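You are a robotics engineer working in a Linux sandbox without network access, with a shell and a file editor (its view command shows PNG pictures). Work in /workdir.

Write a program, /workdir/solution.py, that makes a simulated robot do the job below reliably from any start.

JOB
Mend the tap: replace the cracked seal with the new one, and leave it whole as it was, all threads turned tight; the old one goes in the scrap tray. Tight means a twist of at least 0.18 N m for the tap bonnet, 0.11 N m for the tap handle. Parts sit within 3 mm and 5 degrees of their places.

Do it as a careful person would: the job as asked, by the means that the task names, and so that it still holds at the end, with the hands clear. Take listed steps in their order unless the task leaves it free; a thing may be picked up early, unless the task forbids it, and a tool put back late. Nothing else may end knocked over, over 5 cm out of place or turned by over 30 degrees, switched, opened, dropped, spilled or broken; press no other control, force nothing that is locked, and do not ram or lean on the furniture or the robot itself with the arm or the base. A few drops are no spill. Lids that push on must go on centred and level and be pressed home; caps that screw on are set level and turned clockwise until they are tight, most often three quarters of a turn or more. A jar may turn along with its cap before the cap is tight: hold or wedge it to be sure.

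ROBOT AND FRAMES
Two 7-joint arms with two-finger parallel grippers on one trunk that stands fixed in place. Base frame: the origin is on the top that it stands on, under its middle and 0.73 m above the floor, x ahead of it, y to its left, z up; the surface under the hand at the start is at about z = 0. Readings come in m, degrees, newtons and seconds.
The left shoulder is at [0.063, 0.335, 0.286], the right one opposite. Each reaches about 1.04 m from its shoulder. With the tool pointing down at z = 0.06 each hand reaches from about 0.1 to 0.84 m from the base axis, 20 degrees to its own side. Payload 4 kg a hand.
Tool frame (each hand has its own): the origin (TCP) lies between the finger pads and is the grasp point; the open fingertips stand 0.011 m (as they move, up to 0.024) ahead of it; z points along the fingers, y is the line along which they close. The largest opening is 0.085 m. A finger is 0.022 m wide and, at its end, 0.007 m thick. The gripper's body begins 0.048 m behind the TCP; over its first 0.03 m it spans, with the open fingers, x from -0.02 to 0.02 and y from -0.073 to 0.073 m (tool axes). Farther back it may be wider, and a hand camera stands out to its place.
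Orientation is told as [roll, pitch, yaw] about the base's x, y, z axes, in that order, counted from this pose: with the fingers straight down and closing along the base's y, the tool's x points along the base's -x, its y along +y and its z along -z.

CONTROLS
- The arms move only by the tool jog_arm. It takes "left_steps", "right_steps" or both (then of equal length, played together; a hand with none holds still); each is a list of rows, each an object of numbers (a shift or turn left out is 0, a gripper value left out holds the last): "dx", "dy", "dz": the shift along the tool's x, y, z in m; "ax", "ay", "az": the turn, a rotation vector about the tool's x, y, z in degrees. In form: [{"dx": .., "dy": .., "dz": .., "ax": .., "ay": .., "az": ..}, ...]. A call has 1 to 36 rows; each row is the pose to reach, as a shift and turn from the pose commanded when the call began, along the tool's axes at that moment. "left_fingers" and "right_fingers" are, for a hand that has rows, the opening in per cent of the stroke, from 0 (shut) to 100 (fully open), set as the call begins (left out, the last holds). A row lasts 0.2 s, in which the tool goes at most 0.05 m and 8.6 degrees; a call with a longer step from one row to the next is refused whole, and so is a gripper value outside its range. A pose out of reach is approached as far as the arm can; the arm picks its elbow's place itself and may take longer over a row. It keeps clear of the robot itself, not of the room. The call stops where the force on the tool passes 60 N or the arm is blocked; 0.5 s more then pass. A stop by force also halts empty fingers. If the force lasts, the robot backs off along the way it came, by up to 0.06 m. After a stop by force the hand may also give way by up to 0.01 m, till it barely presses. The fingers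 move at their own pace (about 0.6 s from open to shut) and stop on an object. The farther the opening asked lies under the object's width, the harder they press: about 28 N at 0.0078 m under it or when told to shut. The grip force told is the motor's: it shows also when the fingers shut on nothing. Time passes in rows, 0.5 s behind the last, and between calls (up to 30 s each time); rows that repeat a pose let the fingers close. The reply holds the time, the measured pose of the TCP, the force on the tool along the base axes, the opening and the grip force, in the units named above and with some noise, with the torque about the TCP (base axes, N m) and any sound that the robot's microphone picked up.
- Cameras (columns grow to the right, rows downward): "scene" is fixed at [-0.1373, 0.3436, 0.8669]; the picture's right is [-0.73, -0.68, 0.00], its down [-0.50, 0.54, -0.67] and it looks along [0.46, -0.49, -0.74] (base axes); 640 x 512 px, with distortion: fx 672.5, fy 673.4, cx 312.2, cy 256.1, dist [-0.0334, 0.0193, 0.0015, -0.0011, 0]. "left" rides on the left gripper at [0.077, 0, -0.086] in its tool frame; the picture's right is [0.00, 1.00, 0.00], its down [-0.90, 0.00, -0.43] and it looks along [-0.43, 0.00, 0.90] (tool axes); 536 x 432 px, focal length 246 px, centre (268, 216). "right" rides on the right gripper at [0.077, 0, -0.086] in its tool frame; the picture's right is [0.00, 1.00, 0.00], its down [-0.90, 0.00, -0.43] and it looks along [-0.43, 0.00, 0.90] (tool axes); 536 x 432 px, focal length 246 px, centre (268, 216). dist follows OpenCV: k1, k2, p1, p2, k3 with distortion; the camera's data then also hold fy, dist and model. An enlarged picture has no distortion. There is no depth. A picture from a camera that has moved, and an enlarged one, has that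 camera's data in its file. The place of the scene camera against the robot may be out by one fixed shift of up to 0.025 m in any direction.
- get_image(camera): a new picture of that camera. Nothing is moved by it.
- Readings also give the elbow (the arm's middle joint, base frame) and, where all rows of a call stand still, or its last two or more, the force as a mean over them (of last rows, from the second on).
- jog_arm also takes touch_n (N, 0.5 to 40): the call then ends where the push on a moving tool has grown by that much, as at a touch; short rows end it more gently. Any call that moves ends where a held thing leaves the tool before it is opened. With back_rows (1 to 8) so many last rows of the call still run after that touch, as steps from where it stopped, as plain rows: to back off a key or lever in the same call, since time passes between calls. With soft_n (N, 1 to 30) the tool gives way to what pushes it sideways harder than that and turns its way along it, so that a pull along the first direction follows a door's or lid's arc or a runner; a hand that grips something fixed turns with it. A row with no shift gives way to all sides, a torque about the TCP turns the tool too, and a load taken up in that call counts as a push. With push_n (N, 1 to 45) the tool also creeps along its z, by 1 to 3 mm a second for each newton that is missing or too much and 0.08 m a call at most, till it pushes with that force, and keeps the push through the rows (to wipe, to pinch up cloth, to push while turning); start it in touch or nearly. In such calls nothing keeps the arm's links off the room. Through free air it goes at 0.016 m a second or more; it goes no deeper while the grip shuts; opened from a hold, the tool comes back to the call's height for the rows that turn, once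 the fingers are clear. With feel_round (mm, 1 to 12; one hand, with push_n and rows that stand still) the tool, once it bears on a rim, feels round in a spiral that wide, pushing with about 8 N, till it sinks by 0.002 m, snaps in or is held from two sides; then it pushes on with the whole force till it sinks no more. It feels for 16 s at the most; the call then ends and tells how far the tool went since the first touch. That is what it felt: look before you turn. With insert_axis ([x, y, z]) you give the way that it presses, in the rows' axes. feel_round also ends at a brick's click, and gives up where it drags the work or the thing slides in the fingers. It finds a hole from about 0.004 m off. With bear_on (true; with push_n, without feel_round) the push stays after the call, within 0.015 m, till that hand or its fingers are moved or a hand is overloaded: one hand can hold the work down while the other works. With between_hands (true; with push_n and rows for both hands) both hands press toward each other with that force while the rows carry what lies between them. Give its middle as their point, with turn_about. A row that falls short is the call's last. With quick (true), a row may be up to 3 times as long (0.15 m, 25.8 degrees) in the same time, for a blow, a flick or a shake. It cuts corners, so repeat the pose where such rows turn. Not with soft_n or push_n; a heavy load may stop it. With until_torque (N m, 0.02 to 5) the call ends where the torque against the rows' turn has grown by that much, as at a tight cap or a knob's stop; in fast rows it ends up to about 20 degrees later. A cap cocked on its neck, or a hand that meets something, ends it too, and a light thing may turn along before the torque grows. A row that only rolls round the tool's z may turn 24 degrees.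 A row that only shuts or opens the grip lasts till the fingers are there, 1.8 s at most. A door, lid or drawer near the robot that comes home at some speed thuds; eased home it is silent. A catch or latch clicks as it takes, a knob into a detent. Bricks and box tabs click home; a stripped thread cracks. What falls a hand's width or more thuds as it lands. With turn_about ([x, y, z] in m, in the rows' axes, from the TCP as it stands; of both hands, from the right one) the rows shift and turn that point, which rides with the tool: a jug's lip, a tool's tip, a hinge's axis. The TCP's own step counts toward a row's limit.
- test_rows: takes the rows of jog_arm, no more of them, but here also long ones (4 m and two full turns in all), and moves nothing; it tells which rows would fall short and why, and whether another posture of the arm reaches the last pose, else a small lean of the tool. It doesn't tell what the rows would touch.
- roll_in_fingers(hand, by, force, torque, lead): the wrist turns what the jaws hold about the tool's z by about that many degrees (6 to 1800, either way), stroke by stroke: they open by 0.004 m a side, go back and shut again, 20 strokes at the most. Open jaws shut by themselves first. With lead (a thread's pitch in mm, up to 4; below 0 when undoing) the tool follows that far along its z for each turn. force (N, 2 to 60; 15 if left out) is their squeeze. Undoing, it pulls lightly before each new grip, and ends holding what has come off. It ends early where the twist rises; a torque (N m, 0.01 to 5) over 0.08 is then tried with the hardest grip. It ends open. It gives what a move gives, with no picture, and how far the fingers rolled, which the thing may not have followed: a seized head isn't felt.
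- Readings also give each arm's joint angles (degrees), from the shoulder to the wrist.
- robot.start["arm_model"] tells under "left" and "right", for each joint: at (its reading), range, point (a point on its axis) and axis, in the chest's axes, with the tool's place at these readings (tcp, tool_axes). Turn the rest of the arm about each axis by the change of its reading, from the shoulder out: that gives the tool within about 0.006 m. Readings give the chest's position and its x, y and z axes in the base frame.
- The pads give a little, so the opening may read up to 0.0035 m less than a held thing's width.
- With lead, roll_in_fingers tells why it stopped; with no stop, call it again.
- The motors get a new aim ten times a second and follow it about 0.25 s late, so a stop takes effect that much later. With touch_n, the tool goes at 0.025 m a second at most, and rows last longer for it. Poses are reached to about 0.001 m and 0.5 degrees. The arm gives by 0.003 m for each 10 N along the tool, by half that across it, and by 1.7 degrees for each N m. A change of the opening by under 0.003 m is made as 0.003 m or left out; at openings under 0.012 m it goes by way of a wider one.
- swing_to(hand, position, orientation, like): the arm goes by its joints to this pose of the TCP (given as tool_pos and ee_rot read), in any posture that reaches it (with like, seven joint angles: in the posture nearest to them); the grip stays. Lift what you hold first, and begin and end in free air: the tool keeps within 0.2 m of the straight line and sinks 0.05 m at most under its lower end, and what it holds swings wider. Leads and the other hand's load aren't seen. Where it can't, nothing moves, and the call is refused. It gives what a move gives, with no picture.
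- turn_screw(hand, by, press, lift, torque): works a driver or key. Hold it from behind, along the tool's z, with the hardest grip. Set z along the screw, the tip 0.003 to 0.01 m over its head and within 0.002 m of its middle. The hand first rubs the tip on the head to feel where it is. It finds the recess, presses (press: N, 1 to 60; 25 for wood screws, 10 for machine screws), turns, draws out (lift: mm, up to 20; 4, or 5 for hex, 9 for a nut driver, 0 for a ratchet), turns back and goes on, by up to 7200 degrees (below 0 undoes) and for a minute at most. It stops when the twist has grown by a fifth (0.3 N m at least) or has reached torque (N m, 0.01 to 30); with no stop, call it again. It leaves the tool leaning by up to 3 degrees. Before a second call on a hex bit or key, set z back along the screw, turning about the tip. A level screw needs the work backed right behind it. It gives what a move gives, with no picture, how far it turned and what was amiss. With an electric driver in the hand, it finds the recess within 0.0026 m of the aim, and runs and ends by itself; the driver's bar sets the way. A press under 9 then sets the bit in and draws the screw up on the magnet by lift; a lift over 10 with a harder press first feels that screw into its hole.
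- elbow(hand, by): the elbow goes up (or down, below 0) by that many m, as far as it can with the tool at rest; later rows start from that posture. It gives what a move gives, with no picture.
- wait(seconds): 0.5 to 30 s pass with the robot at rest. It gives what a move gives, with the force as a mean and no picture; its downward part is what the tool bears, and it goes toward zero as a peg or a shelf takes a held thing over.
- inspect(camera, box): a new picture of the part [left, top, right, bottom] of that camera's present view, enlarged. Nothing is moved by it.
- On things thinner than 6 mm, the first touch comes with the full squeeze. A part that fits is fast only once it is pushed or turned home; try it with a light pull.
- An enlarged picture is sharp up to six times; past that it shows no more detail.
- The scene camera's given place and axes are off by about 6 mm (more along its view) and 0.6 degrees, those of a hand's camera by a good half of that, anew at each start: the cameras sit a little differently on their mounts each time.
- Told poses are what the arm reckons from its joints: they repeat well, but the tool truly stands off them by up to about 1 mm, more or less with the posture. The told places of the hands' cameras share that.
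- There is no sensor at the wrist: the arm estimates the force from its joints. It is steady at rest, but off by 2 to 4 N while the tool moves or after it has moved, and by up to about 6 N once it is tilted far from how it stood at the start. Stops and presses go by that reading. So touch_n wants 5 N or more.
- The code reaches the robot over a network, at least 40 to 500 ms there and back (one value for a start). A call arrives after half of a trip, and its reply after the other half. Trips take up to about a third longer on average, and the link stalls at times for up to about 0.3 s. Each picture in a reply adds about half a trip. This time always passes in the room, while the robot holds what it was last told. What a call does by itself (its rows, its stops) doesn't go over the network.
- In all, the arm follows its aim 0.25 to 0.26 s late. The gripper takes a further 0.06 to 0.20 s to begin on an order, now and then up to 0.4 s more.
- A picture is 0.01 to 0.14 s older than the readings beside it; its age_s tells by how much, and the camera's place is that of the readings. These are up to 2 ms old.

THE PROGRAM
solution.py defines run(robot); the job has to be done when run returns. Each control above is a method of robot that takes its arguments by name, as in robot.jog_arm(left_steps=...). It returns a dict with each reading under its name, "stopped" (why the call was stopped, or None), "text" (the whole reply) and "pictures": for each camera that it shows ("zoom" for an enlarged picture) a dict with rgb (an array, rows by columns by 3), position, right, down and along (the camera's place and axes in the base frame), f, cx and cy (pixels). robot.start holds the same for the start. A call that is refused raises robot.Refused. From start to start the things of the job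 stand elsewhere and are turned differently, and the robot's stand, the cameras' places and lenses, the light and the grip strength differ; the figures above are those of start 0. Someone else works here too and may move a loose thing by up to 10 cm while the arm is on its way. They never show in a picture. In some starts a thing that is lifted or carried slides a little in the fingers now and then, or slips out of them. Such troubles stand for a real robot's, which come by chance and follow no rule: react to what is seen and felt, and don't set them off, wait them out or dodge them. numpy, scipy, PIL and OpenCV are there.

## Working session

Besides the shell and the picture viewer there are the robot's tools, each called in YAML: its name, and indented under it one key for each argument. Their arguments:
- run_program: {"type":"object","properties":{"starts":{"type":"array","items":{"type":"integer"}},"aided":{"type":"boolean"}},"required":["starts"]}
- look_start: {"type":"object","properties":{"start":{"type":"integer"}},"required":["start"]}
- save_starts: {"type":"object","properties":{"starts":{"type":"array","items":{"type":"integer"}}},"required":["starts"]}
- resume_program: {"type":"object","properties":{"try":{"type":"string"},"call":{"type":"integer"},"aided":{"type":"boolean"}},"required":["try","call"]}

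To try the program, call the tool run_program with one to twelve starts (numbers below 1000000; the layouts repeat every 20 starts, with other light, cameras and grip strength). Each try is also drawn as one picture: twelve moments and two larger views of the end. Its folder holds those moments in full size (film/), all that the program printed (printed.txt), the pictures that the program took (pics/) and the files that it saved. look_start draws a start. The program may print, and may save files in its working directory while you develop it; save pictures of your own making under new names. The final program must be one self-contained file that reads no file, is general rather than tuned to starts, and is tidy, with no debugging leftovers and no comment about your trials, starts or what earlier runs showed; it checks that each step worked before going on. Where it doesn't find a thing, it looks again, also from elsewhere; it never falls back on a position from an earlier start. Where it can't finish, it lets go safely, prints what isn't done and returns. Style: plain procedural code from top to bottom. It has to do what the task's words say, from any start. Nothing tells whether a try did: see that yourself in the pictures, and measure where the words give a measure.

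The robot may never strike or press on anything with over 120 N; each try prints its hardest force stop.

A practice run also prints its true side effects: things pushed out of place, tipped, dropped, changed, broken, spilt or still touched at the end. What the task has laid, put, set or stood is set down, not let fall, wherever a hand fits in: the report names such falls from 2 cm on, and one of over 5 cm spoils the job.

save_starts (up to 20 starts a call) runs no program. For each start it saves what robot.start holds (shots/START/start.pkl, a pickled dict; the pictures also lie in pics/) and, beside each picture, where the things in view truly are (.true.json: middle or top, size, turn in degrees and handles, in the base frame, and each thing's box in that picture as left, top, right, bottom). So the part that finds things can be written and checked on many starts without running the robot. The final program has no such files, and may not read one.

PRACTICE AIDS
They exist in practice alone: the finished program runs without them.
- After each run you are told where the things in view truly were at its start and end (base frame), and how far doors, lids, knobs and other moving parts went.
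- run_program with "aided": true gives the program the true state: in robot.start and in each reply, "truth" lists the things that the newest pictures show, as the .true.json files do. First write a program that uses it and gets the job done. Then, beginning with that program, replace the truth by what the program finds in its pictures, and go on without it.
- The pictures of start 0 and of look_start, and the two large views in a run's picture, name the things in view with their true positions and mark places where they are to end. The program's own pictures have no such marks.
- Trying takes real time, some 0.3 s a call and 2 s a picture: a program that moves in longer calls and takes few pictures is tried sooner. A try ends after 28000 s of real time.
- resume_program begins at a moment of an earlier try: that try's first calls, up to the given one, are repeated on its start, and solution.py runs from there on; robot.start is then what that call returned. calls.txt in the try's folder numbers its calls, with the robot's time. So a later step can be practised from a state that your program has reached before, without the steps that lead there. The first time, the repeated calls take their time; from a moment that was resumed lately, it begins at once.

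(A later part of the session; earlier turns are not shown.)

```bash
cd /workdir/w; cat p_head.py v_core.py
```

```text
"""Mend the tap: handle and bonnet off, cracked seal into the scrap tray, new seal on, all screwed tight again.

Lengths are in metres unless marked. A pose is [x, y, z, roll, pitch, yaw] of a tool, angles in degrees;
its pitch is called the lean. One arm works at a time while the other waits at its side.
"""
import cv2
import numpy as np
from scipy.optimize import least_squares
from scipy.spatial.transform import Rotation

UP = np.array([0.0, 0.0, 1.0])
SIDE = {'left': 1, 'right': -1}
SHOULDER = np.array([0.063, 0.335, 0.286])
POSTS = [((0, 0), 0.14), ((0.063, 0.335), 0.2), ((0.063, -0.335), 0.2)]  # trunk and arm bases, with a berth for each
PARKED = [-45, 0, 0, 86, 0, 94, 125]  # joint angles of a waiting arm
YAWS = range(-150, 151, 15)
LEANS = (-35, -20, -10, 0, 10, 20, 35, 45, 55)
TOO_AWKWARD = 40
STUD_TOP = 0.127
TRAY_FLOOR = 0.004
STROKE = 120  # degrees of one turn of the wrist on a thread
TIGHT = 0.23  # N m that a thread has to bear

# The table top as a map of square cells.
CELL = 0.002
CELLS = np.stack(np.meshgrid(np.arange(-0.1, 0.78, CELL), np.arange(-0.56, 0.6, CELL), 0.0, indexing='ij'), -1)[:, :, 0]
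WORK_AREA = (CELLS[..., 0] > -0.06) & (CELLS[..., 0] < 0.56) & (abs(CELLS[..., 1] - 0.02) < 0.48)
MAST_CELLS = (abs(CELLS[..., 0] + 0.02) < 0.09) & (abs(CELLS[..., 1]) < 0.034) | (np.linalg.norm(CELLS, axis=2) < 0.05)
ARM_CELLS = np.hypot(CELLS[..., 0] - SHOULDER[0], abs(CELLS[..., 1]) - SHOULDER[1]) < 0.048
ROBOT_CELLS = MAST_CELLS | ARM_CELLS

# Edges of a finger pad as its camera sees them: both ends (mm, y from the pad's face), points, brighter side.
PAD_EDGES = [((8, 0.2, 21.45), (-8, 0.2, 21.45), 12, -1), ((-11.2, 0.2, 19), (-11.2, 0.2, -12), 20, -1),
             ((10.9, 5.5, 17.75), (10.9, 2.5, 17.75), 6, -1), ((10.9, 6.8, -12), (10.9, 6.8, 10), 10, 1),
             ((10.9, 1.7, 17), (10.9, 1.7, -12), 12, 1), ((10.9, 3, -16.2), (10.9, 6.5, -16.2), 8, 1),
             ((-11.2, 0.8, -16.1), (-11.2, 3, -16.1), 5, -1)]

# The round parts. profile, rims, flanks and bore are (radius, height) in mm; seat is the height of the centre on
# the whole tap; the pads shut to `shut` and hold `grip` above the centre, `depth` ahead of the tool's origin.
# The seals have no thread (no turns), are soft, and are the same either way up.
HANDLE = dict(name='handle', width=0.0305, height=0.079, taper=0.058, seat=0.1535, pitch=0.00125, turns=6,
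              shut=0.0185, grip=0.0245, depth=0.0, bore=[(0, 0), (0, 79)],
              profile=[(12, 0), (12, 17), (11.2, 18), (15.5, 59), (15.5, 72), (10, 79)],
              rims=[(12, 0), (12, 17), (15.7, 59), (15.8, 66), (15.5, 72), (10, 79)],
              flanks=[((12, 1), (12, 16), 5), ((11.4, 20), (15.3, 57), 14)])
BONNET = dict(name='bonnet', width=0.034, height=0.023, taper=0.0, seat=0.0895, pitch=0.0015, turns=3,
              shut=0.022, grip=0.0, depth=0.016, bore=[(12.6, 0), (12.4, 20), (5.4, 21), (5.4, 23)],
              profile=[(17.1, 0), (17.1, 19), (16.3, 22), (15.6, 23)],
              rims=[(17, 0), (13, 0), (17.1, 18.9), (15.55, 23), (5.6, 22.9)], flanks=[((17, 1), (17, 18), 6)])
NEW_SEAL = dict(name='new seal', width=0.0207, height=0.011, taper=0.0, seat=0.0915, pitch=0.0, turns=0,
                shut=0.017, grip=0.0, depth=0.021, bore=[(5.2, 0), (5.2, 11)],
                profile=[(9.7, 0), (10.5, 0.7), (10.5, 10.3), (9.7, 11)],
                rims=[(6.3, 0), (5.2, 1), (10.5, 0.7), (10.5, 10.3), (5.2, 10), (6.3, 11)],
                flanks=[((10.5, 1), (10.5, 10), 4)])
OLD_SEAL = dict(NEW_SEAL, name='cracked seal')
PARTS = (HANDLE, BONNET, OLD_SEAL, NEW_SEAL)

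state = {}  # the robot, its last readings, the commanded poses, the cameras, the working hand, what it holds
world = {}  # where things were last seen


class Setback(Exception):
    """Something did not go as planned."""


# ---------------------------------------------------------------- pictures and edges

def unit(v):
    return v / np.linalg.norm(v, axis=-1, keepdims=True)


def turned(rotvec):
    return Rotation.from_rotvec(rotvec).as_matrix()


def project(pic, points):
    """Pixel places of points of the base frame."""
    d = np.asarray(points) - pic['position']
    scale = pic['f'] / np.maximum(d @ pic['along'], 1e-3)
    return np.stack([pic['cx'] + scale * (d @ pic['right']), pic['cy'] + scale * (d @ pic['down'])], -1)


def sample(image, uv):
    flat = (uv.reshape(len(uv), -1, 2) - 0.5).astype(np.float32)
    values = cv2.remap(image, flat[..., 0], flat[..., 1], cv2.INTER_LINEAR, borderMode=cv2.BORDER_REPLICATE)
    return values.reshape(uv.shape[:-1] + image.shape[2:])


def tones(pic, blur):
    """The picture blurred, on a scale that gives dark and bright edges a like weight."""
    if ('tones', blur) not in pic:
        pic['tones', blur] = 60 * np.log(cv2.GaussianBlur(pic['rgb'].astype(np.float32), (0, 0), blur) + 40)
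    return pic['tones', blur]


def in_picture(pic, uv, margin=3):
    return ((uv > margin) & (uv < np.array(pic['rgb'].shape[1::-1]) - margin)).all(-1)


def in_pixels(pic, points, tangents):
    """Pixel places of edge points, and the directions across the edges."""
    uv = project(pic, points)
    along = unit(project(pic, points + 1e-4 * tangents) - uv)
    return uv, along[..., ::-1] * [1, -1]


def nearest_edges(pic, uv, across, sign, reach):
    """Offset to the clearest edge near each point, and a weight from 0 to 1 for it."""
    steps = np.arange(-reach - 1, reach + 1.01, 0.5)
    profile = sample(tones(pic, 1.0), uv[:, None] + steps[None, :, None] * across[:, None])
    change, steps = profile[:, 2:] - profile[:, :-2], steps[1:-1]
    strength = np.linalg.norm(change, axis=2) * (change.sum(2) * np.reshape(sign, (-1, 1)) >= 0)
    peak = np.zeros_like(strength, bool)
    peak[:, 1:-1] = (strength[:, 1:-1] >= strength[:, :-2]) & (strength[:, 1:-1] > strength[:, 2:])
    worth = peak * strength / (strength + 6) * np.exp(-0.5 * (steps / reach) ** 2)
    k, rows = np.clip(worth.argmax(1), 1, len(steps) - 2), np.arange(len(uv))
    a, b, c = strength[rows, k - 1], strength[rows, k], strength[rows, k + 1]
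    offset = steps[k] + 0.5 * np.clip((a - c) / (2 * (a - 2 * b + c) - 1e-9), -1, 1)
    return offset, b / (b + 2) * (b > 1.0) * peak[rows, k] * in_picture(pic, uv)


def fit_edges(pic, pixels, start, expected, spread, reach, sign=0):
    """One round of drawing a model's edges, pixels(values), onto those of the picture."""
    uv, across = pixels(start)
    offset, weight = nearest_edges(pic, uv, across, sign, reach)
    target, scale = uv + offset[:, None] * across, max(0.7, reach / 4)

    def misses(values):
        return ((pixels(values)[0] - target) * across).sum(1)

    def cost(values):
        e = misses(values) / scale
        return np.r_[weight * np.sign(e) * np.sqrt(np.log1p(e * e)), (values - expected) / spread]

    values = least_squares(cost, start, x_scale=spread, max_nfev=8).x
    matched = (abs(misses(values)) < 1.2) & (weight > 0)
    return values, matched.sum() / max(in_picture(pic, uv).sum(), len(uv) / 2)


def best_shift(pic, points, tangents, shifts, width, sign=None):
    """The shift that lays the edge points best on edges about `width` pixels wide, and its score."""
    across = in_pixels(pic, points, tangents)[1] * width
    image = tones(pic, width / 2)
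    scores = []
    for some in np.array_split(shifts, len(shifts) // 2000 + 1):
        uv = project(pic, points + some[:, None])
        change = sample(image, uv + across) - sample(image, uv - across)
        change = np.linalg.norm(change, axis=2) if sign is None else change.mean(2) * sign
        scores.append(np.mean(change / (abs(change) + 15) * in_picture(pic, uv), 1))
    scores = np.concatenate(scores)
    return shifts[scores.argmax()], scores.max()


def grid(step, *halves):
    axes = [np.arange(-round(half / step), round(half / step) + 1) * step for half in halves]
    return np.stack(np.meshgrid(*axes), -1).reshape(-1, len(halves))


def line(a, b, count):
    a, b = np.array(a, float), np.array(b, float)
    return np.linspace(a, b, count), np.tile(unit(b - a), (count, 1))


def joined(edges):
    return np.vstack([e[0] for e in edges]), np.vstack([e[1] for e in edges])


# ---------------------------------------------------------------- the hand cameras' true places

def remounted(pic, mount):
    """The picture with its camera shifted and turned (tool axes) from the told place."""
    axes = pic['tool'][1]
    turn = turned(axes @ mount[3:])
    return dict(pic, position=pic['position'] + axes @ mount[:3],
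                **{name: turn @ pic[name] for name in ('right', 'down', 'along')})


def fit_mount(pic):
    """How far a hand's camera is off its told place, from the edges of that hand's finger pads."""
    edges, sign = [], []
    for side in (1, -1):
        for a, b, count, brighter in PAD_EDGES:
            a, b = ((np.array(end) / 1000 + [0, pic['opening'] / 2, 0]) * [1, side, 1] for end in (a, b))
            edges.append(line(a, b, count))
            sign += [brighter * side] * count
    (origin, axes), (points, tangents), sign = pic['tool'], joined(edges), np.array(sign)
    points, tangents = origin + points @ axes.T, tangents @ axes.T
    shift, _ = best_shift(pic, points, tangents, grid(0.0007, 0.011, 0.009, 0.014) @ axes.T, 4, sign)
    mount, spread = np.r_[-shift @ axes, 0, 0, 0], np.array([0.003, 0.003, 0.004, 0.004, 0.004, 0.004])
    for reach in (6, 4, 2, 2):
        mount, match = fit_edges(pic, lambda m: in_pixels(remounted(pic, m), points, tangents),
                                 mount, np.zeros(6), spread, reach, sign)
    return mount, match


# ---------------------------------------------------------------- round parts

def resting_height(part, axis):
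    """How high a part's centre is over what it rests on."""
    radii, heights = np.array(part['profile']).T / 1000
    return np.max(radii * np.hypot(*axis[:2]) - (heights - part['height'] / 2) * axis[2])


def resting_axes(part):
    """The axes of a part that stands, that lies on its side, and that stands on its head: a list for each."""
    headings = np.radians(np.arange(0, 360 if part['turns'] else 180, 5 if part is HANDLE else 10))
    lying = [unit(np.array([np.cos(heading), np.sin(heading), part['taper']])) for heading in headings]
    return [[UP], lying] + [[-UP]] * bool(part['turns'])


def hidden_by_fingers(pic, points):
    origin, axes = pic['tool']
    eye, points = (pic['position'] - origin) @ axes, (points - origin) @ axes
    path = points[:, None] + np.linspace(0, 0.5, 40)[None, :, None] * (eye - points)[:, None]
    x, y, z = abs(path[..., 0]), abs(path[..., 1]) - pic['opening'] / 2, path[..., 2]
    pads = (x < 0.012) & (y > -0.0005) & (y < 0.008) & (z < 0.025)
    links = (x < 0.016) & (y > 0.004) & (y < 0.025) & (z < 0.012)
    return (pads | links).any(1)


def outline(pic, part, centre, axis):
    """Points and tangents of the rims and flanks of a round part that the camera can see; a grip makes it oval."""
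    radii, heights = np.array(part['profile']).T / 1000
    foot = centre - axis * heights[-1] / 2
    eye = pic['position'] - foot
    eye_height = eye @ axis
    eye_out = np.linalg.norm(eye - eye_height * axis)
    u = (eye - eye_height * axis) / eye_out
    v = np.cross(axis, u)
    edges = []
    for radius, height in np.array(part['rims']) / 1000:
        angle = np.linspace(-np.pi, np.pi, int(16 + 2400 * radius), endpoint=False)[:, None]
        edges.append((foot + height * axis + radius * (np.cos(angle) * u + np.sin(angle) * v),
                      np.cos(angle) * v - np.sin(angle) * u))
    for (r0, z0), (r1, z1), count in part['flanks']:
        cosine = (r0 + (r1 - r0) / (z1 - z0) * (eye_height * 1000 - z0)) / 1000 / eye_out
        for side in (1, -1) if abs(cosine) < 1 else ():
            out = cosine * u + side * np.sqrt(1 - cosine ** 2) * v
            edges.append(line(foot + (r0 * out + z0 * axis) / 1000, foot + (r1 * out + z1 * axis) / 1000, count))
    points, tangents = joined(edges)
    path = points[:, None] - foot + np.geomspace(0.0005, 0.1, 40)[None, :, None] * unit(pic['position'] - points)[:, None]
    up = path @ axis
    out = np.linalg.norm(path - up[..., None] * axis, axis=2)
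    solid = (up > 2e-4) & (up < heights[-1] - 2e-4) & (out < np.interp(up, heights, radii) - 3e-4)
    solid &= out > np.interp(up, *(np.array(part['bore']).T[::-1] / 1000)) + 2e-4
    jaws, squash = pic['tool'][1][:, 1], max(0, 1 - pic['opening'] / part['width'])
    for direction, growth in ((jaws, -0.85 * squash), (np.cross(jaws, axis), 0.15 * squash)):
        points += growth * np.outer((points - centre) @ direction, direction)
    seen = np.flatnonzero(~solid.any(1) & ~hidden_by_fingers(pic, points))
    patches = np.round(project(pic, points[seen]) * np.linalg.norm(eye) / pic['f'] / 0.001)
    seen = seen[np.unique(patches, axis=0, return_index=True)[1]]
    return points[seen], tangents[seen]


def fit_part(pic, part, centre, axis, spread, frame=np.eye(3)):
    """A round part's centre and axis drawn onto the picture, and the share of its edges that match.

    spread tells how far it may shift along, and turn about, the axes of the frame.
    """
    values, match = np.zeros(6), 0.0
    for reach in (6, 4, 2, 2):
        here, turn = centre + frame @ values[:3], turned(frame @ values[3:])
        points, tangents = outline(pic, part, here, turn @ axis)
        if len(points) < 20:
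            return centre, axis, 0.0
        points, tangents = (points - here) @ turn, tangents @ turn

        def pixels(v):
            q = turned(frame @ v[3:])
            return in_pixels(pic, centre + frame @ v[:3] + points @ q.T, tangents @ q.T)

        values, match = fit_edges(pic, pixels, values, np.zeros(6), np.array(spread), reach)
    return centre + frame @ values[:3], turned(frame @ values[3:]) @ axis, match


def has_its_colour(pic, part, centre, axis):
    """The new seal is blue, and no other part is; the cracked one is a reddish brown all over."""
    offsets = outline(pic, part, centre, axis)[0] - centre
    outer = offsets[np.argsort(np.linalg.norm(np.cross(offsets, axis), axis=1))[len(offsets) // 2:]]
    red, green, blue = np.log(sample(pic['rgb'].astype(np.float32), project(pic, centre + 0.8 * outer)[None])[0] + 12).T
    if part is OLD_SEAL:
        return np.percentile(red - green, 25) > 0.19
    return (np.median(blue - red) > 0.4) == (part is NEW_SEAL)


def find_part(pic, part, guesses, shifts, spread, frame=np.eye(3), width=3):
    """Centre, axis and match of the best fit of a part, starting from guesses (centre, axis) and shifts of them."""
    starts = guesses[:1]
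    for centre, axis in guesses:
        points, tangents = outline(pic, part, centre, axis)
        if len(points) >= 20:
            starts.append((centre + best_shift(pic, points, tangents, shifts, width)[0], axis))
    fits = [fit_part(pic, part, centre, axis, spread, frame) for centre, axis in starts]
    fits = [fit for fit in fits if fit[2] > 0.2 and has_its_colour(pic, part, *fit[:2])]
    return max(fits, key=lambda fit: fit[2], default=(*guesses[0], 0.0))


def find_near(pic, part, guesses, radius, leeway=0.0):
    """A part that rests within this radius of one of the guesses; leeway frees its height and its tilt."""
    pixel = np.linalg.norm(guesses[0][0] - pic['position']) / pic['f']
    step = max(3 * pixel, radius / 25)
    spread = [0.003, 0.003, 0.0001 + leeway, 0.005 + 30 * leeway, 0.005 + 30 * leeway, 0.1]
    return find_part(pic, part, guesses, grid(step, radius, radius, 0), spread, width=step / pixel)


def find_on_stud(pic, part, centre, rise):
    """A part on the stud, at this centre or up to `rise` above it."""
    shifts = grid(0.0006, 0.0012, 0.0012, rise / 2 + 0.003) + rise / 2 * UP
    return find_part(pic, part, [(centre, UP)], shifts, [0.0003, 0.0003, 0.003, 0.005, 0.005, 0.005])


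def find_in_fingers(pic, part, centre, axis):
    """A held part, in the tool's axes; it may have slid, or swung about the line of the jaws."""
    origin, axes = pic['tool']
    pivot, fits = centre + part['grip'] * axis, []
    for tilts, reach in (([0], 0.002), (range(-30, 31, 5), 0.012)):
        turns = [turned([0, np.radians(tilt), 0]) for tilt in tilts]
        guesses = [(origin + axes @ (pivot + turn @ (centre - pivot)), axes @ turn @ axis) for turn in turns]
        shifts = grid(0.0006, reach, 0, reach) @ axes.T
        fits.append(find_part(pic, part, guesses, shifts, [0.003, 0.001, 0.003, 0.03, 0.08, 0.03], axes))
        if fits[0][2] > 0.7:
            break
    seen, along, match = fits[-1] if fits[-1][2] > fits[0][2] + 0.05 else fits[0]
    return (seen - origin) @ axes, along @ axes, match
```

```bash
cd /workdir/w; cat v_plan.py
```

```text
# ---------------------------------------------------------------- the table seen from above

def plan_view(pic, z=0.0):
    """The picture laid onto the table's cells, as log colours against the table's own, and the cells seen."""
    points = CELLS + z * UP
    uv = project(pic, points)
    ray = unit(points - pic['position']) @ pic['tool'][1]
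    beside_gap = abs(ray[..., 1]) > pic['opening'] / 0.3 - 0.03
    behind_hand = (ray[..., 0] < -0.57 * ray[..., 2]) & beside_gap | (ray[..., 0] < -1.4 * ray[..., 2])
    seen = in_picture(pic, uv) & ~behind_hand
    colour = np.log(sample(cv2.GaussianBlur(pic['rgb'].astype(np.float32), (0, 0), 0.7), uv) + 12)
    return colour - np.median(colour[seen & WORK_AREA], axis=0), seen


def blobs(mask, least_area):
    """Masks of the connected patches of at least that area, the largest first."""
    count, labels, stats, _ = cv2.connectedComponentsWithStats(mask.astype(np.uint8))
    areas = stats[:, cv2.CC_STAT_AREA] * CELL ** 2
    return [labels == k for k in np.argsort(-areas) if k > 0 and areas[k] >= least_area]


def disc(radius):
    size = 2 * int(round(radius / CELL)) + 1
    return cv2.getStructuringElement(cv2.MORPH_ELLIPSE, (size, size))


def grown(mask, radius):
    return cv2.dilate(mask.astype(np.uint8), disc(radius)) > 0


def shrunk(mask, radius):
    return cv2.erode(mask.astype(np.uint8), disc(radius)) > 0


def hull(mask):
    filled = np.zeros(mask.shape, np.uint8)
    return cv2.fillConvexPoly(filled, cv2.convexHull(cv2.findNonZero(mask.astype(np.uint8))), 1) > 0


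def distances(place):
    return np.hypot(CELLS[..., 0] - place[0], CELLS[..., 1] - place[1])


def round_cells(place, radius):
    return distances(place) < radius


def box_cells(place, x0, x1, half_y):
    """The cells under a box, given in the axes of a place (x, y, heading)."""
    local = (CELLS - [place[0], place[1], 0]) @ turned(place[2] * UP)
    return (local[..., 0] > x0) & (local[..., 0] < x1) & (abs(local[..., 1]) < half_y)


def leaflet_cells(pic):
    colour, seen = plan_view(pic)
    pale = seen & (colour[..., 2] - colour[..., 0] > 0.2) & (colour[..., 1] > 0.2) & (CELLS[..., 0] > 0.15)
    found = blobs(grown(shrunk(pale, 0.004), 0.012), 0.012)
    return hull(found[0]) if found else np.zeros(seen.shape, bool)


def leaflet_heights(cells):
    """A safe bound on the height of the leaflet, which leans back from its straight foot on the robot's side."""
    depths = [CELLS @ [np.cos(angle), np.sin(angle), 0] for angle in np.radians(np.arange(-30, 31, 2))]
    depth = max((d - d[cells].min(initial=1) for d in depths), key=lambda d: (d[cells] < 0.015).sum())
    return np.clip(3.5 * depth, 0.01, 0.27) * cells


def red_cells(pic, z):
    """The red cells at that height, and the cells seen."""
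    colour, seen = plan_view(pic, z)
    return seen & (colour[..., 0] - colour[..., 1] > 0.22), seen


def spot_tray(pic):
    """Place (x, y, heading) of the red tray, or None."""
    for blob in blobs(red_cells(pic, 0.025)[0], 0.004):
        (x, y), sides, angle = cv2.minAreaRect(CELLS[blob][:, :2].astype(np.float32))
        if abs(max(sides) - 0.132) < 0.016 and abs(min(sides) - 0.102) < 0.016:
            return np.array([x, y, np.radians(angle if sides[0] > sides[1] else angle + 90)])
    return None


def spot_blue(pic, printed):
    """Middle of the bluest seal-sized patch that is no print on the leaflet, or None."""
    colour, seen = plan_view(pic, 0.008)
    blue = colour[..., 2] - colour[..., 1]
    found = [b for b in blobs(seen & WORK_AREA & ~printed & ~ROBOT_CELLS & (blue > 0.48), 6e-5) if b.sum() * CELL ** 2 < 9e-4]
    return CELLS[max(found, key=lambda b: blue[b].max())].mean(0) + 0.0055 * UP if found else None


def plate_edges(place):
    """The top edges of the tap's base plate; the place is that of the tap's upright axis."""
    front, back, side, z = -0.0206, 0.1002, 0.0701, 0.0047
    edges = [line((front, -0.025, z), (front, -0.065, z), 8), line((front, 0.065, z), (front, 0.025, z), 8),
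             line((-0.015, -side, z), (0.095, -side, z), 18), line((0.095, side, z), (-0.015, side, z), 18),
             line((back, -0.066, z), (back, -0.048, z), 5), line((back, 0.048, z), (back, 0.066, z), 5)]
    (points, tangents), turn = joined(edges), turned(place[2] * UP)
    return points @ turn.T + [place[0], place[1], 0], tangents @ turn.T


def fit_plate(pic, place, reaches):
    match = 0.0
    for reach in reaches:
        place, match = fit_edges(pic, lambda p: in_pixels(pic, *plate_edges(p)), place, place,
                                 np.array([0.01, 0.01, 0.1]), reach)
    return place, match


def spot_tap(pic, printed):
    """Place (x, y, heading) of the tap, from its grey plate and the handle over it, or None."""
    colour, seen = plan_view(pic, 0.005)
    grey = seen & WORK_AREA & ~printed & ~ROBOT_CELLS & (colour[..., 2] - colour[..., 0] > 0.38)
    share = cv2.filter2D(grey.astype(np.float32), -1, disc(0.06) / disc(0.06).sum())
    if share.max() < 0.4:
        return None
    middle = CELLS[share > 0.9 * share.max()].mean(0)
    trials = []
    for heading in np.radians(np.arange(-180, 180, 5)):
        place = np.r_[middle[:2] - 0.04 * np.array([np.cos(heading), np.sin(heading)]), heading]
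        shift, score = best_shift(pic, *plate_edges(place), grid(0.003, 0.03, 0.03, 0), 1.5)
        place[:2] += shift[:2]
        handle = outline(pic, HANDLE, np.r_[place[:2], HANDLE['seat']], UP)
        trials.append((score + best_shift(pic, *handle, grid(0.002, 0.004, 0.004, 0), 1.5)[1], place))
    place, match = fit_plate(pic, max(trials, key=lambda t: t[0])[1], (3, 2))
    return place if match > 0.55 else None


def clutter_cells(pic):
    """Cells that show something other than bare table, and the cells seen."""
    colour, seen = plan_view(pic)
    smooth = cv2.medianBlur(colour, 5)
    odd = (smooth[..., 2] - smooth[..., 0] > 0.24) | (abs(smooth[..., 0] - smooth[..., 1]) > 0.2) | (smooth[..., 0] < -0.55)
    slope = np.hypot(*np.gradient(smooth[..., 0] + 0.5 * (smooth[..., 0] - smooth[..., 2])))
    return (odd | (slope > 0.045)) & shrunk(seen, 0.006), shrunk(seen, 0.006)


def far_edge(pics):
    """How far ahead the table ends, as seen in these pictures; the wall stands behind it."""
    views = [plan_view(pic) for pic in pics]
    bare = sum((seen & (abs(colour).max(2) < 0.5)).sum(1) for colour, seen in views)
    share = bare / np.maximum(sum(seen.sum(1) for _, seen in views), 50)
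    return CELLS[(share < 0.25) & (CELLS[:, 0, 0] > 0.5), 0, 0].min(initial=CELLS[-1, 0, 0])


def behind_parts(pic, parts):
    """The cells that these parts (part, centre, axis) hide in a picture."""
    cells = np.zeros(CELLS.shape[:2], bool)
    for part, centre, axis in parts:
        for k in np.linspace(-0.4, 0.4, 5):
            ray = centre + k * part['height'] * axis - pic['position']
            stretch = (0.01 - pic['position'][2]) / ray[2]
            cells |= round_cells(pic['position'] + stretch * ray, stretch * part['width'] / 2 + 0.005)
    return cells


def novelty(pics, earlier, known):
    """For each cell, how much it looks like a small thing that is neither in the earlier pictures nor a known part."""
    total, views = 0.0, 0.0
    for pic in pics:
        alike = min(earlier, key=lambda old: np.linalg.norm(old['position'] - pic['position']))
        (now, seen), (before, seen_before) = plan_view(pic, 0.01), plan_view(alike, 0.01)
        change = np.maximum(cv2.erode(before, disc(0.002)) - now, now - cv2.dilate(before, disc(0.002))).max(2)
        seen &= seen_before & ~behind_parts(pic, known)
        total, views = total + np.clip(change / 0.4, 0, 1) * seen, views + seen
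    mean = (total / np.maximum(views, 1.5)).astype(np.float32)
    near, around = (cv2.filter2D(mean, -1, disc(radius) / disc(radius).sum()) for radius in (0.012, 0.045))
    return (near - around) * WORK_AREA


def peaks(worth, count, apart):
    """The places of the highest values on the map, at least that far apart."""
    worth, places = worth.copy(), []
    for _ in range(count):
        places.append(CELLS[np.unravel_index(worth.argmax(), worth.shape)].copy())
        worth[round_cells(places[-1], apart)] = -np.inf
    return places
```

```bash
cd /workdir/w; cat p_move.py
```

```text
# ---------------------------------------------------------------- moving an arm

def axes_of(pose):
    return Rotation.from_euler('xyz', pose[3:], degrees=True).as_matrix() @ np.diag([-1.0, 1.0, -1.0])


def raised(pose, by):
    return pose + [0, 0, by, 0, 0, 0]


def backed(pose, by):
    """The pose drawn back along the fingers."""
    return np.r_[pose[:3] - by * axes_of(pose)[:, 2], pose[3:]]


def reading(hand, name):
    return np.array(state['readings'][f'{hand}_{name}'])


def measured(hand):
    return np.r_[reading(hand, 'tool_pos'), reading(hand, 'ee_rot')]


def rows_to(hand, poses):
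    start = state['aim'][hand]
    axes, rows = axes_of(start), []
    for pose in poses:
        turn = Rotation.from_matrix(axes.T @ axes_of(pose)).as_rotvec(degrees=True)
        rows.append(dict(zip(('dx', 'dy', 'dz', 'ax', 'ay', 'az'), map(float, np.r_[(pose - start)[:3] @ axes, turn]))))
    return {f'{hand}_steps': rows}


def jog(hand, poses, opening=None, bound=False, **options):
    """Play these poses as rows; True unless the call was stopped. bound: the tool holds on to something fixed."""
    if opening is not None:
        options[f'{hand}_fingers'] = float(np.clip(opening / 0.085 * 100, 0, 100))
    state['readings'] = state['robot'].jog_arm(**rows_to(hand, poses), **options)
    stopped, miss = state['readings']['stopped'], measured(hand) - poses[-1]
    if stopped or np.linalg.norm(miss[:3]) > (0.006 if bound else 0.0015) or max(abs(miss[3:])) > 3:
        state['aim'][hand] = measured(hand)
    else:
        state['aim'][hand] = poses[-1] + (0 if bound else 0.25) * miss
    if state['held'] and reading(state['hand'], 'finger_force') < 1.5:
        part, state['held'] = state['held'][0], None
        world['last seen'][part['name']] = measured(state['hand'])[:3]
        raise Setback(f"the {part['name']} has slipped out of the fingers")
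    return not stopped


def straight(start, end, pace=0.04, turn=7.5):
    angle = np.linalg.norm(end[3:] - start[3:])
    count = int(max(1, np.ceil(np.linalg.norm(end[:3] - start[:3]) / pace), np.ceil(angle / turn)))
    return list(np.linspace(start, end, count + 1)[1:])


def path_by(corners, pace=0.04):
    return [pose for a, b in zip(corners, corners[1:]) if max(abs(a - b)) > 1e-6 for pose in straight(a, b, pace)]


def glide(hand, poses, opening=None, **options):
    """Play a path of any length; True unless it was stopped. A leaning hand draws the elbow down, so lift it often."""
    start = state['aim'][hand]
    leaning = max(abs(start[4]), abs(poses[-1][4])) > 25 and 'touch_n' not in options
    chunk = 4 if leaning else 18 if abs(poses[-1][5] - start[5]) > 150 else 32
    for k in range(0, len(poses), chunk):
        rows = straight(state['aim'][hand], poses[k], 0.045, 8) + poses[k + 1:k + chunk]
        if not jog(hand, rows, opening if k == 0 else None, **options):
            return False
        if leaning and reading(hand, 'elbow')[2] < min(0.48, arm_points(hand, state['aim'][hand])[0][2] - 0.02):
            state['readings'] = state['robot'].elbow(hand=hand, by=0.2)
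    return True


def feel_to(hand, pose, force=9, pace=0.005):
    """Go slowly toward a pose; True if nothing was touched on the way."""
    return glide(hand, straight(state['aim'][hand], pose, pace), touch_n=force)


def is_at(hand, pose):
    miss = measured(hand) - pose
    return np.linalg.norm(miss[:3]) < 0.003 and max(abs(miss[3:])) < 2


def go(hand, *waypoints, opening=None):
    """Go through free air by these poses, and make sure of the last one."""
    for _ in range(3):
        whole = glide(hand, path_by([state['aim'][hand], *waypoints]) + [waypoints[-1]], opening)
        if is_at(hand, waypoints[-1]):
            return
        if not whole:
            break
        waypoints = waypoints[-1:]
    raise Setback(f'the {hand} arm did not get to where it was sent')


def set_fingers(hand, opening):
    jog(hand, [state['aim'][hand]], opening, bound=True)


# ---------------------------------------------------------------- room for the hand

def same_place(a, b):
    return b is not None and np.linalg.norm(a[:2] - b[:2]) < 0.009


def height_map(without=None):
    """How high things stand on each cell of the table, leaving out the stud and the parts at one place."""
    heights = np.maximum(world['clutter'], world['leaflet'])
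    tap, tray = world['tap'], world['tray']
    layers = [(box_cells(tap, -0.021, 0.1, 0.07), 0.0047), (box_cells(tap, -0.06, 0.115, 0.014), 0.075),
              (box_cells(tap, 0.045, 0.07, 0.028), 0.085), (box_cells(tap, 0.066, 0.078, 0.045), 0.106),
              (box_cells(tray, -0.066, 0.066, 0.051) & ~box_cells(tray, -0.062, 0.062, 0.047), 0.026),
              (box_cells(tray, -0.066, 0.066, 0.051), TRAY_FLOOR), (MAST_CELLS, 0.108), (ARM_CELLS, 0.34)]
    if not same_place(tap, without):
        layers.append((round_cells(tap, 0.017), STUD_TOP))
    for part, centre, axis in world['parts'].values():
        if not same_place(centre, without):
            layers += [(round_cells(centre + k * part['height'] * axis, part['width'] / 2),
                        centre[2] + resting_height(part, -axis)) for k in (-0.35, 0, 0.35)]
    for cells, height in layers:
        heights[cells] = np.maximum(heights[cells], height)
    return heights


def obstacles(without=None):
    """The tops of the things that stand on the table, as a thinned list of points."""
    heights = cv2.dilate(height_map(without), np.ones((3, 3), np.uint8))[1::3, 1::3]
    return (CELLS[1::3, 1::3] + heights[..., None] * UP)[heights > 0.006]


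def hand_balls(opening):
    """The hand as balls (x, y, z, radius) in tool axes."""
    balls = [(0, 0, z, 0.047) for z in (-0.11, -0.16, -0.21, -0.26, -0.31)]
    for side in (1, -1):
        pad = opening / 2 + 0.004
        balls += [(x, side * pad, z, 0.005) for x in (-0.007, 0.007) for z in (0.019, 0.005)]
        balls += [(0, side * (pad + 0.009), -0.008, 0.015), (0, side * (pad / 2 + 0.031), -0.035, 0.018),
                  (0, side * 0.044, -0.068, 0.024), (0.085, side * 0.01, -0.097, 0.028)]
    return np.array(balls)


def placed(balls, pose):
    return np.c_[pose[:3] + balls[:, :3] @ axes_of(pose).T, balls[:, 3]]


def clearance(balls, tops):
    """The least gap between these balls and the things on the table, up to 0.05."""
    near = tops[np.linalg.norm(tops[:, :2] - balls[:, :2].mean(0), axis=1) < 0.28]
    gaps = balls[:, None, :3] - near
    gaps[..., 2] = np.maximum(gaps[..., 2], 0)
    return min(0.05, (np.linalg.norm(gaps, axis=2) - balls[:, 3:]).min(initial=1))


def arm_points(hand, pose):
    """Elbow and wrist of an arm that holds this pose with its elbow up."""
    wrist = pose[:3] - 0.3125 * axes_of(pose)[:, 2]
    out = wrist - SHOULDER * [1, SIDE[hand], 1]
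    reach = np.linalg.norm(out)
    slope = np.arcsin(out[2] / reach) - np.arccos(np.clip((reach ** 2 - 0.0783) / (0.6286 * reach), -1, 1))
    return wrist - 0.3143 * (np.cos(slope) * unit(out * [1, 1, 0]) + np.sin(slope) * UP), wrist


def wrist_reach(hand, pose):
    return np.linalg.norm(arm_points(hand, pose)[1] - SHOULDER * [1, SIDE[hand], 1])


def bearing(hand, place):
    """The yaw at which the hand's camera would point at its own shoulder: the wrist's end of travel."""
    return np.degrees(np.arctan2(place[1] - SIDE[hand] * SHOULDER[1], place[0] - SHOULDER[0]))


def easy_yaw(hand, place, wish=0.0):
    return np.clip(wish, *np.sort(bearing(hand, place) + SIDE[hand] * np.array([50, 250])))


def strain(hand, pose):
    """How awkward a pose is for this arm: under 1 is comfortable."""
    axes, (elbow, wrist) = axes_of(pose), arm_points(hand, pose)
    reach, camera = wrist_reach(hand, pose), pose[:3] + axes @ [0.085, 0, -0.097]
    cramped = max(0, 0.29 - reach) + max(0, reach - 0.68) + 10 * max(0, 0.04 - camera[2])
    cramped += max(0, 0.15 - np.linalg.norm((camera - SHOULDER * [1, -SIDE[hand], 1])[:2]))
    cramped += 2 * max(0, min(-pose[0], 0.05 - SIDE[hand] * pose[1]))  # across and behind the trunk
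    bend = np.degrees(np.arccos(axes[:, 2] @ unit(wrist - elbow)))
    twisted = abs(pose[5] - easy_yaw(hand, wrist, pose[5])) / 2 + max(0, bend - 105)
    return (cramped / 0.016) ** 2 + (twisted / 5) ** 2 + (pose[4] / 22) ** 2 + abs(pose[5]) / 150


def awkwardness(hand, pose, opening, tops):
    """The arm's strain at a pose, plus how hemmed in the hand is there."""
    cost, balls = strain(hand, pose), placed(hand_balls(opening), pose)
    forearm = np.c_[np.linspace(*arm_points(hand, pose), 5), np.full(5, 0.07)]
    before = placed(hand_balls(opening), backed(pose, 0.05))
    if (cost > TOO_AWKWARD or max(np.r_[balls, before, forearm] @ [1, 0, 0, 1]) > world['wall']
            or clearance(before, tops) < 0.006 or clearance(forearm, tops[tops[:, 2] < 0.3]) < 0):
        return np.inf
    crowding = ((0.05 - clearance(balls, tops)) / 0.036) ** 8
    return cost + 30 * crowding / (30 + crowding)


def round_the_robot(a, b, depth=2):
    """The waypoints that it takes between two poses to pass in front of the trunk and the arms' bases."""
    for post, berth in POSTS if depth else ():
        out = np.linspace(a, b, 21)[:, :2] - post
        radii = np.linalg.norm(out, axis=1)
        if radii.min() < min(berth, radii[0], radii[-1]) - 0.015:
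            angle = np.arctan2(out[[0, -1], 1], out[[0, -1], 0]).mean()
            via = np.r_[post + (berth + 0.02) * np.array([np.cos(angle), np.sin(angle)]), (a + b)[2:] / 2]
            return round_the_robot(a, via, depth - 1) + [via] + round_the_robot(via, b, depth - 1)
    return []


def upright(pose):
    """The pose with little lean left, unless it is so near the robot that it needs its lean."""
    near = any(np.linalg.norm(pose[:2] - post) < berth - 0.04 for post, berth in POSTS)
    return pose if near else np.r_[pose[:4], np.clip(pose[4], -12, 12), pose[5]]


def route(hand, goal):
    """Waypoints to a pose: up as far as needed, across with the hand nearly upright, and straight down.

    A held part is taken round a tall thing rather than high over it.
    """
    start, balls, tops = state['aim'][hand], hand_balls(float(reading(hand, 'width'))), obstacles()
    if state['held']:
        part, centre, axis = state['held']
        balls = np.vstack([balls] + [[*(centre + axis * k * part['height'] / 2), part['width'] / 2] for k in (-0.7, 0.7)])
    if np.linalg.norm((goal - start)[:2]) < 0.012 and max(abs(goal - start)[3:]) < 12:
        return [goal]
    tops, options = tops[tops[:, 2] < 0.3], []
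    aside = np.r_[unit(np.cross((goal - start)[:3] + [1e-6, 0, 0], UP)), 0, 0, 0]
    for level in np.arange(min(start[2], goal[2]), 0.37, 0.02).tolist() + [0.37]:
        ends = [raised(pose, max(0, level - pose[2])) for pose in (start, goal)]
        first, last = map(upright, ends)
        bends = [(first + last) / 2 + by * aside for by in (0.06, -0.06, 0.12, -0.12) if state['held'] and level > 0.2]
        bends = [[bend] for bend in bends if bend[0] > 0.15 and strain(hand, bend) < 5
                 and not round_the_robot(first, bend) + round_the_robot(bend, last)]
        for via in [round_the_robot(first, last)] + bends:
            corners = [ends[0], first, *via, last, ends[1]]
            gap = min(min(clearance(placed(balls, pose), tops), wrist_reach(hand, pose) - 0.235)
                      for pose in corners[:1] + path_by(corners, 0.02))
            if gap > 0.022:
                return corners + [goal]
            options.append((gap, -level, corners))
    return max(options, key=lambda option: option[:2])[2] + [goal]


def travel(hand, goal, opening=None):
    go(hand, *route(hand, goal), opening=opening)


def park(hand):
    """Take an arm to its own side, with the elbow straight up."""
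    pose = np.array([0.28, 0.55 * SIDE[hand], 0.42, 0, 0, 100 * SIDE[hand]])
    if not is_at(hand, pose):
        travel(hand, pose)
    if reading(hand, 'elbow')[2] < 0.69:
        state['readings'] = state['robot'].swing_to(hand=hand, position=pose[:3].tolist(), orientation=pose[3:].tolist(),
                                                    like=PARKED)
        state['aim'][hand] = measured(hand)


def work_with(hand):
    """Make this the working hand, with the other one out of its way."""
    park('left' if hand == 'right' else 'right')
    state['hand'] = hand


def first_in_reach(options):
    """Hand and last pose of the least costly of the options (cost, hand, poses) that its arm can follow."""
    for cost, hand, poses in sorted(options, key=lambda option: option[0])[:40]:
        if cost < np.inf:
            work_with(hand)
            text = state['robot'].test_rows(**rows_to(hand, route(hand, poses[0]) + poses[1:]))['text']
            if 'fall short' not in text:
                return hand, poses[-1]
            state['failed'].append((hand, poses[-1]))
    raise Setback('neither arm has a clear way to the place')


def hover(hands, place, height, yaw, opening, leans=(0,)):
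    """Bring one of these hands over a place on the table, pointing at it and turned about so; gives the hand."""
    tops, options = obstacles(), []
    for turn in YAWS:
        for lean in leans:
            for higher in (0, 0.06):
                pose = backed(np.r_[place[:2], 0, 0, lean, turn], height + higher)
                options += [(awkwardness(hand, pose, opening, tops) + abs(turn - yaw) / 40 + abs(lean) / 10
                             + 50 * higher + 2 * (hand != state['hand']), hand, [pose]) for hand in hands]
    hand, pose = first_in_reach(options)
    travel(hand, pose, opening)
    return hand


# ---------------------------------------------------------------- looking

def with_tool(hand, pic):
    pose = measured(hand)
    return remounted(dict(pic, tool=(pose[:3], axes_of(pose)), opening=float(reading(hand, 'width'))), state['mount'][hand])


def wide_view(hand):
    pic = with_tool(hand, state['robot'].get_image(camera=hand)['pictures'][hand])
    origin, axes = pic['tool']
    state['camera'][hand] = dict(pic, position=(pic['position'] - origin) @ axes,
                                 **{name: pic[name] @ axes for name in ('right', 'down', 'along')})
    return pic


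def close_view(hand, centre, radius):
    """An enlarged picture of a ball of that radius round a point."""
    camera, pose = state['camera'][hand], measured(hand)
    point = (centre - pose[:3]) @ axes_of(pose)
    size = np.array(camera['rgb'].shape[1::-1])
    share = np.clip(2 * camera['f'] * radius / max((point - camera['position']) @ camera['along'], 0.01) / size[1], 0.18, 1)
    corner = np.clip(project(camera, point) - share * size / 2, 0, (1 - share) * size)
    box = [int(v) for v in (*corner, *np.minimum(corner + share * size, size))]
    return with_tool(hand, state['robot'].inspect(camera=hand, box=box)['pictures']['zoom'])


def calibrate(hand):
    """Find the true place of a hand's camera, with the table for a background to the fingers."""
    for yaw in (0, 60, -60, 120, -120):
        hover([hand], (max(world['tap'][0], 0.27), world['tap'][1]), 0.27, yaw, 0.05)
        wide_view(hand)
        pose = measured(hand)
        mount, match = fit_mount(close_view(hand, pose[:3] - 0.004 * axes_of(pose)[:, 2], 0.033))
        if match > 0.8:
            state['mount'][hand] = mount
            return
    raise Setback(f'the {hand} camera gives no clear picture of its fingers')


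def view_of(hand, part, centre, margin):
    return close_view(hand, centre, np.hypot(part['height'], part['width']) / 2 + margin + 0.004)


def see_part(hand, part, centre, axis, radius):
    """Note and give the centre and axis of a part that should be within this radius of that centre."""
    centre, axis, match = find_near(view_of(hand, part, centre, radius), part, [(centre, axis)], radius)
    if match < 0.45:
        world['parts'].pop(part['name'], None)
        raise Setback(f"the {part['name']} is not where it should be")
    world['parts'][part['name']] = (part, centre, axis)
    world['last seen'][part['name']] = centre
    return centre, axis


def height_on_stud(hand, part, rise, least_match):
    """How far over its seat the part is seen on the stud, up to about `rise`; None if it is not seen there."""
    seat = on_stud(part['seat'])
    centre, _, match = find_on_stud(view_of(hand, part, seat + rise / 2 * UP, rise / 2 + 0.004), part, seat, rise)
    if match < least_match:
        return None
    world['parts'][part['name']] = (part, on_stud(max(centre[2], seat[2])), UP)
    return centre[2] - seat[2]


def see_held(hand):
    """Measure how the held part sits in the fingers; True if it sits as it was thought to."""
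    part, centre, axis = state['held']
    seen, along, match = find_in_fingers(view_of(hand, part, held_centre(measured(hand)), 0.004), part, centre, axis)
    if match > 0.45:
        state['held'] = (part, seen, along)
    return match <= 0.45 or np.linalg.norm(seen - centre) < 0.001 and along @ axis > np.cos(np.radians(2))
```

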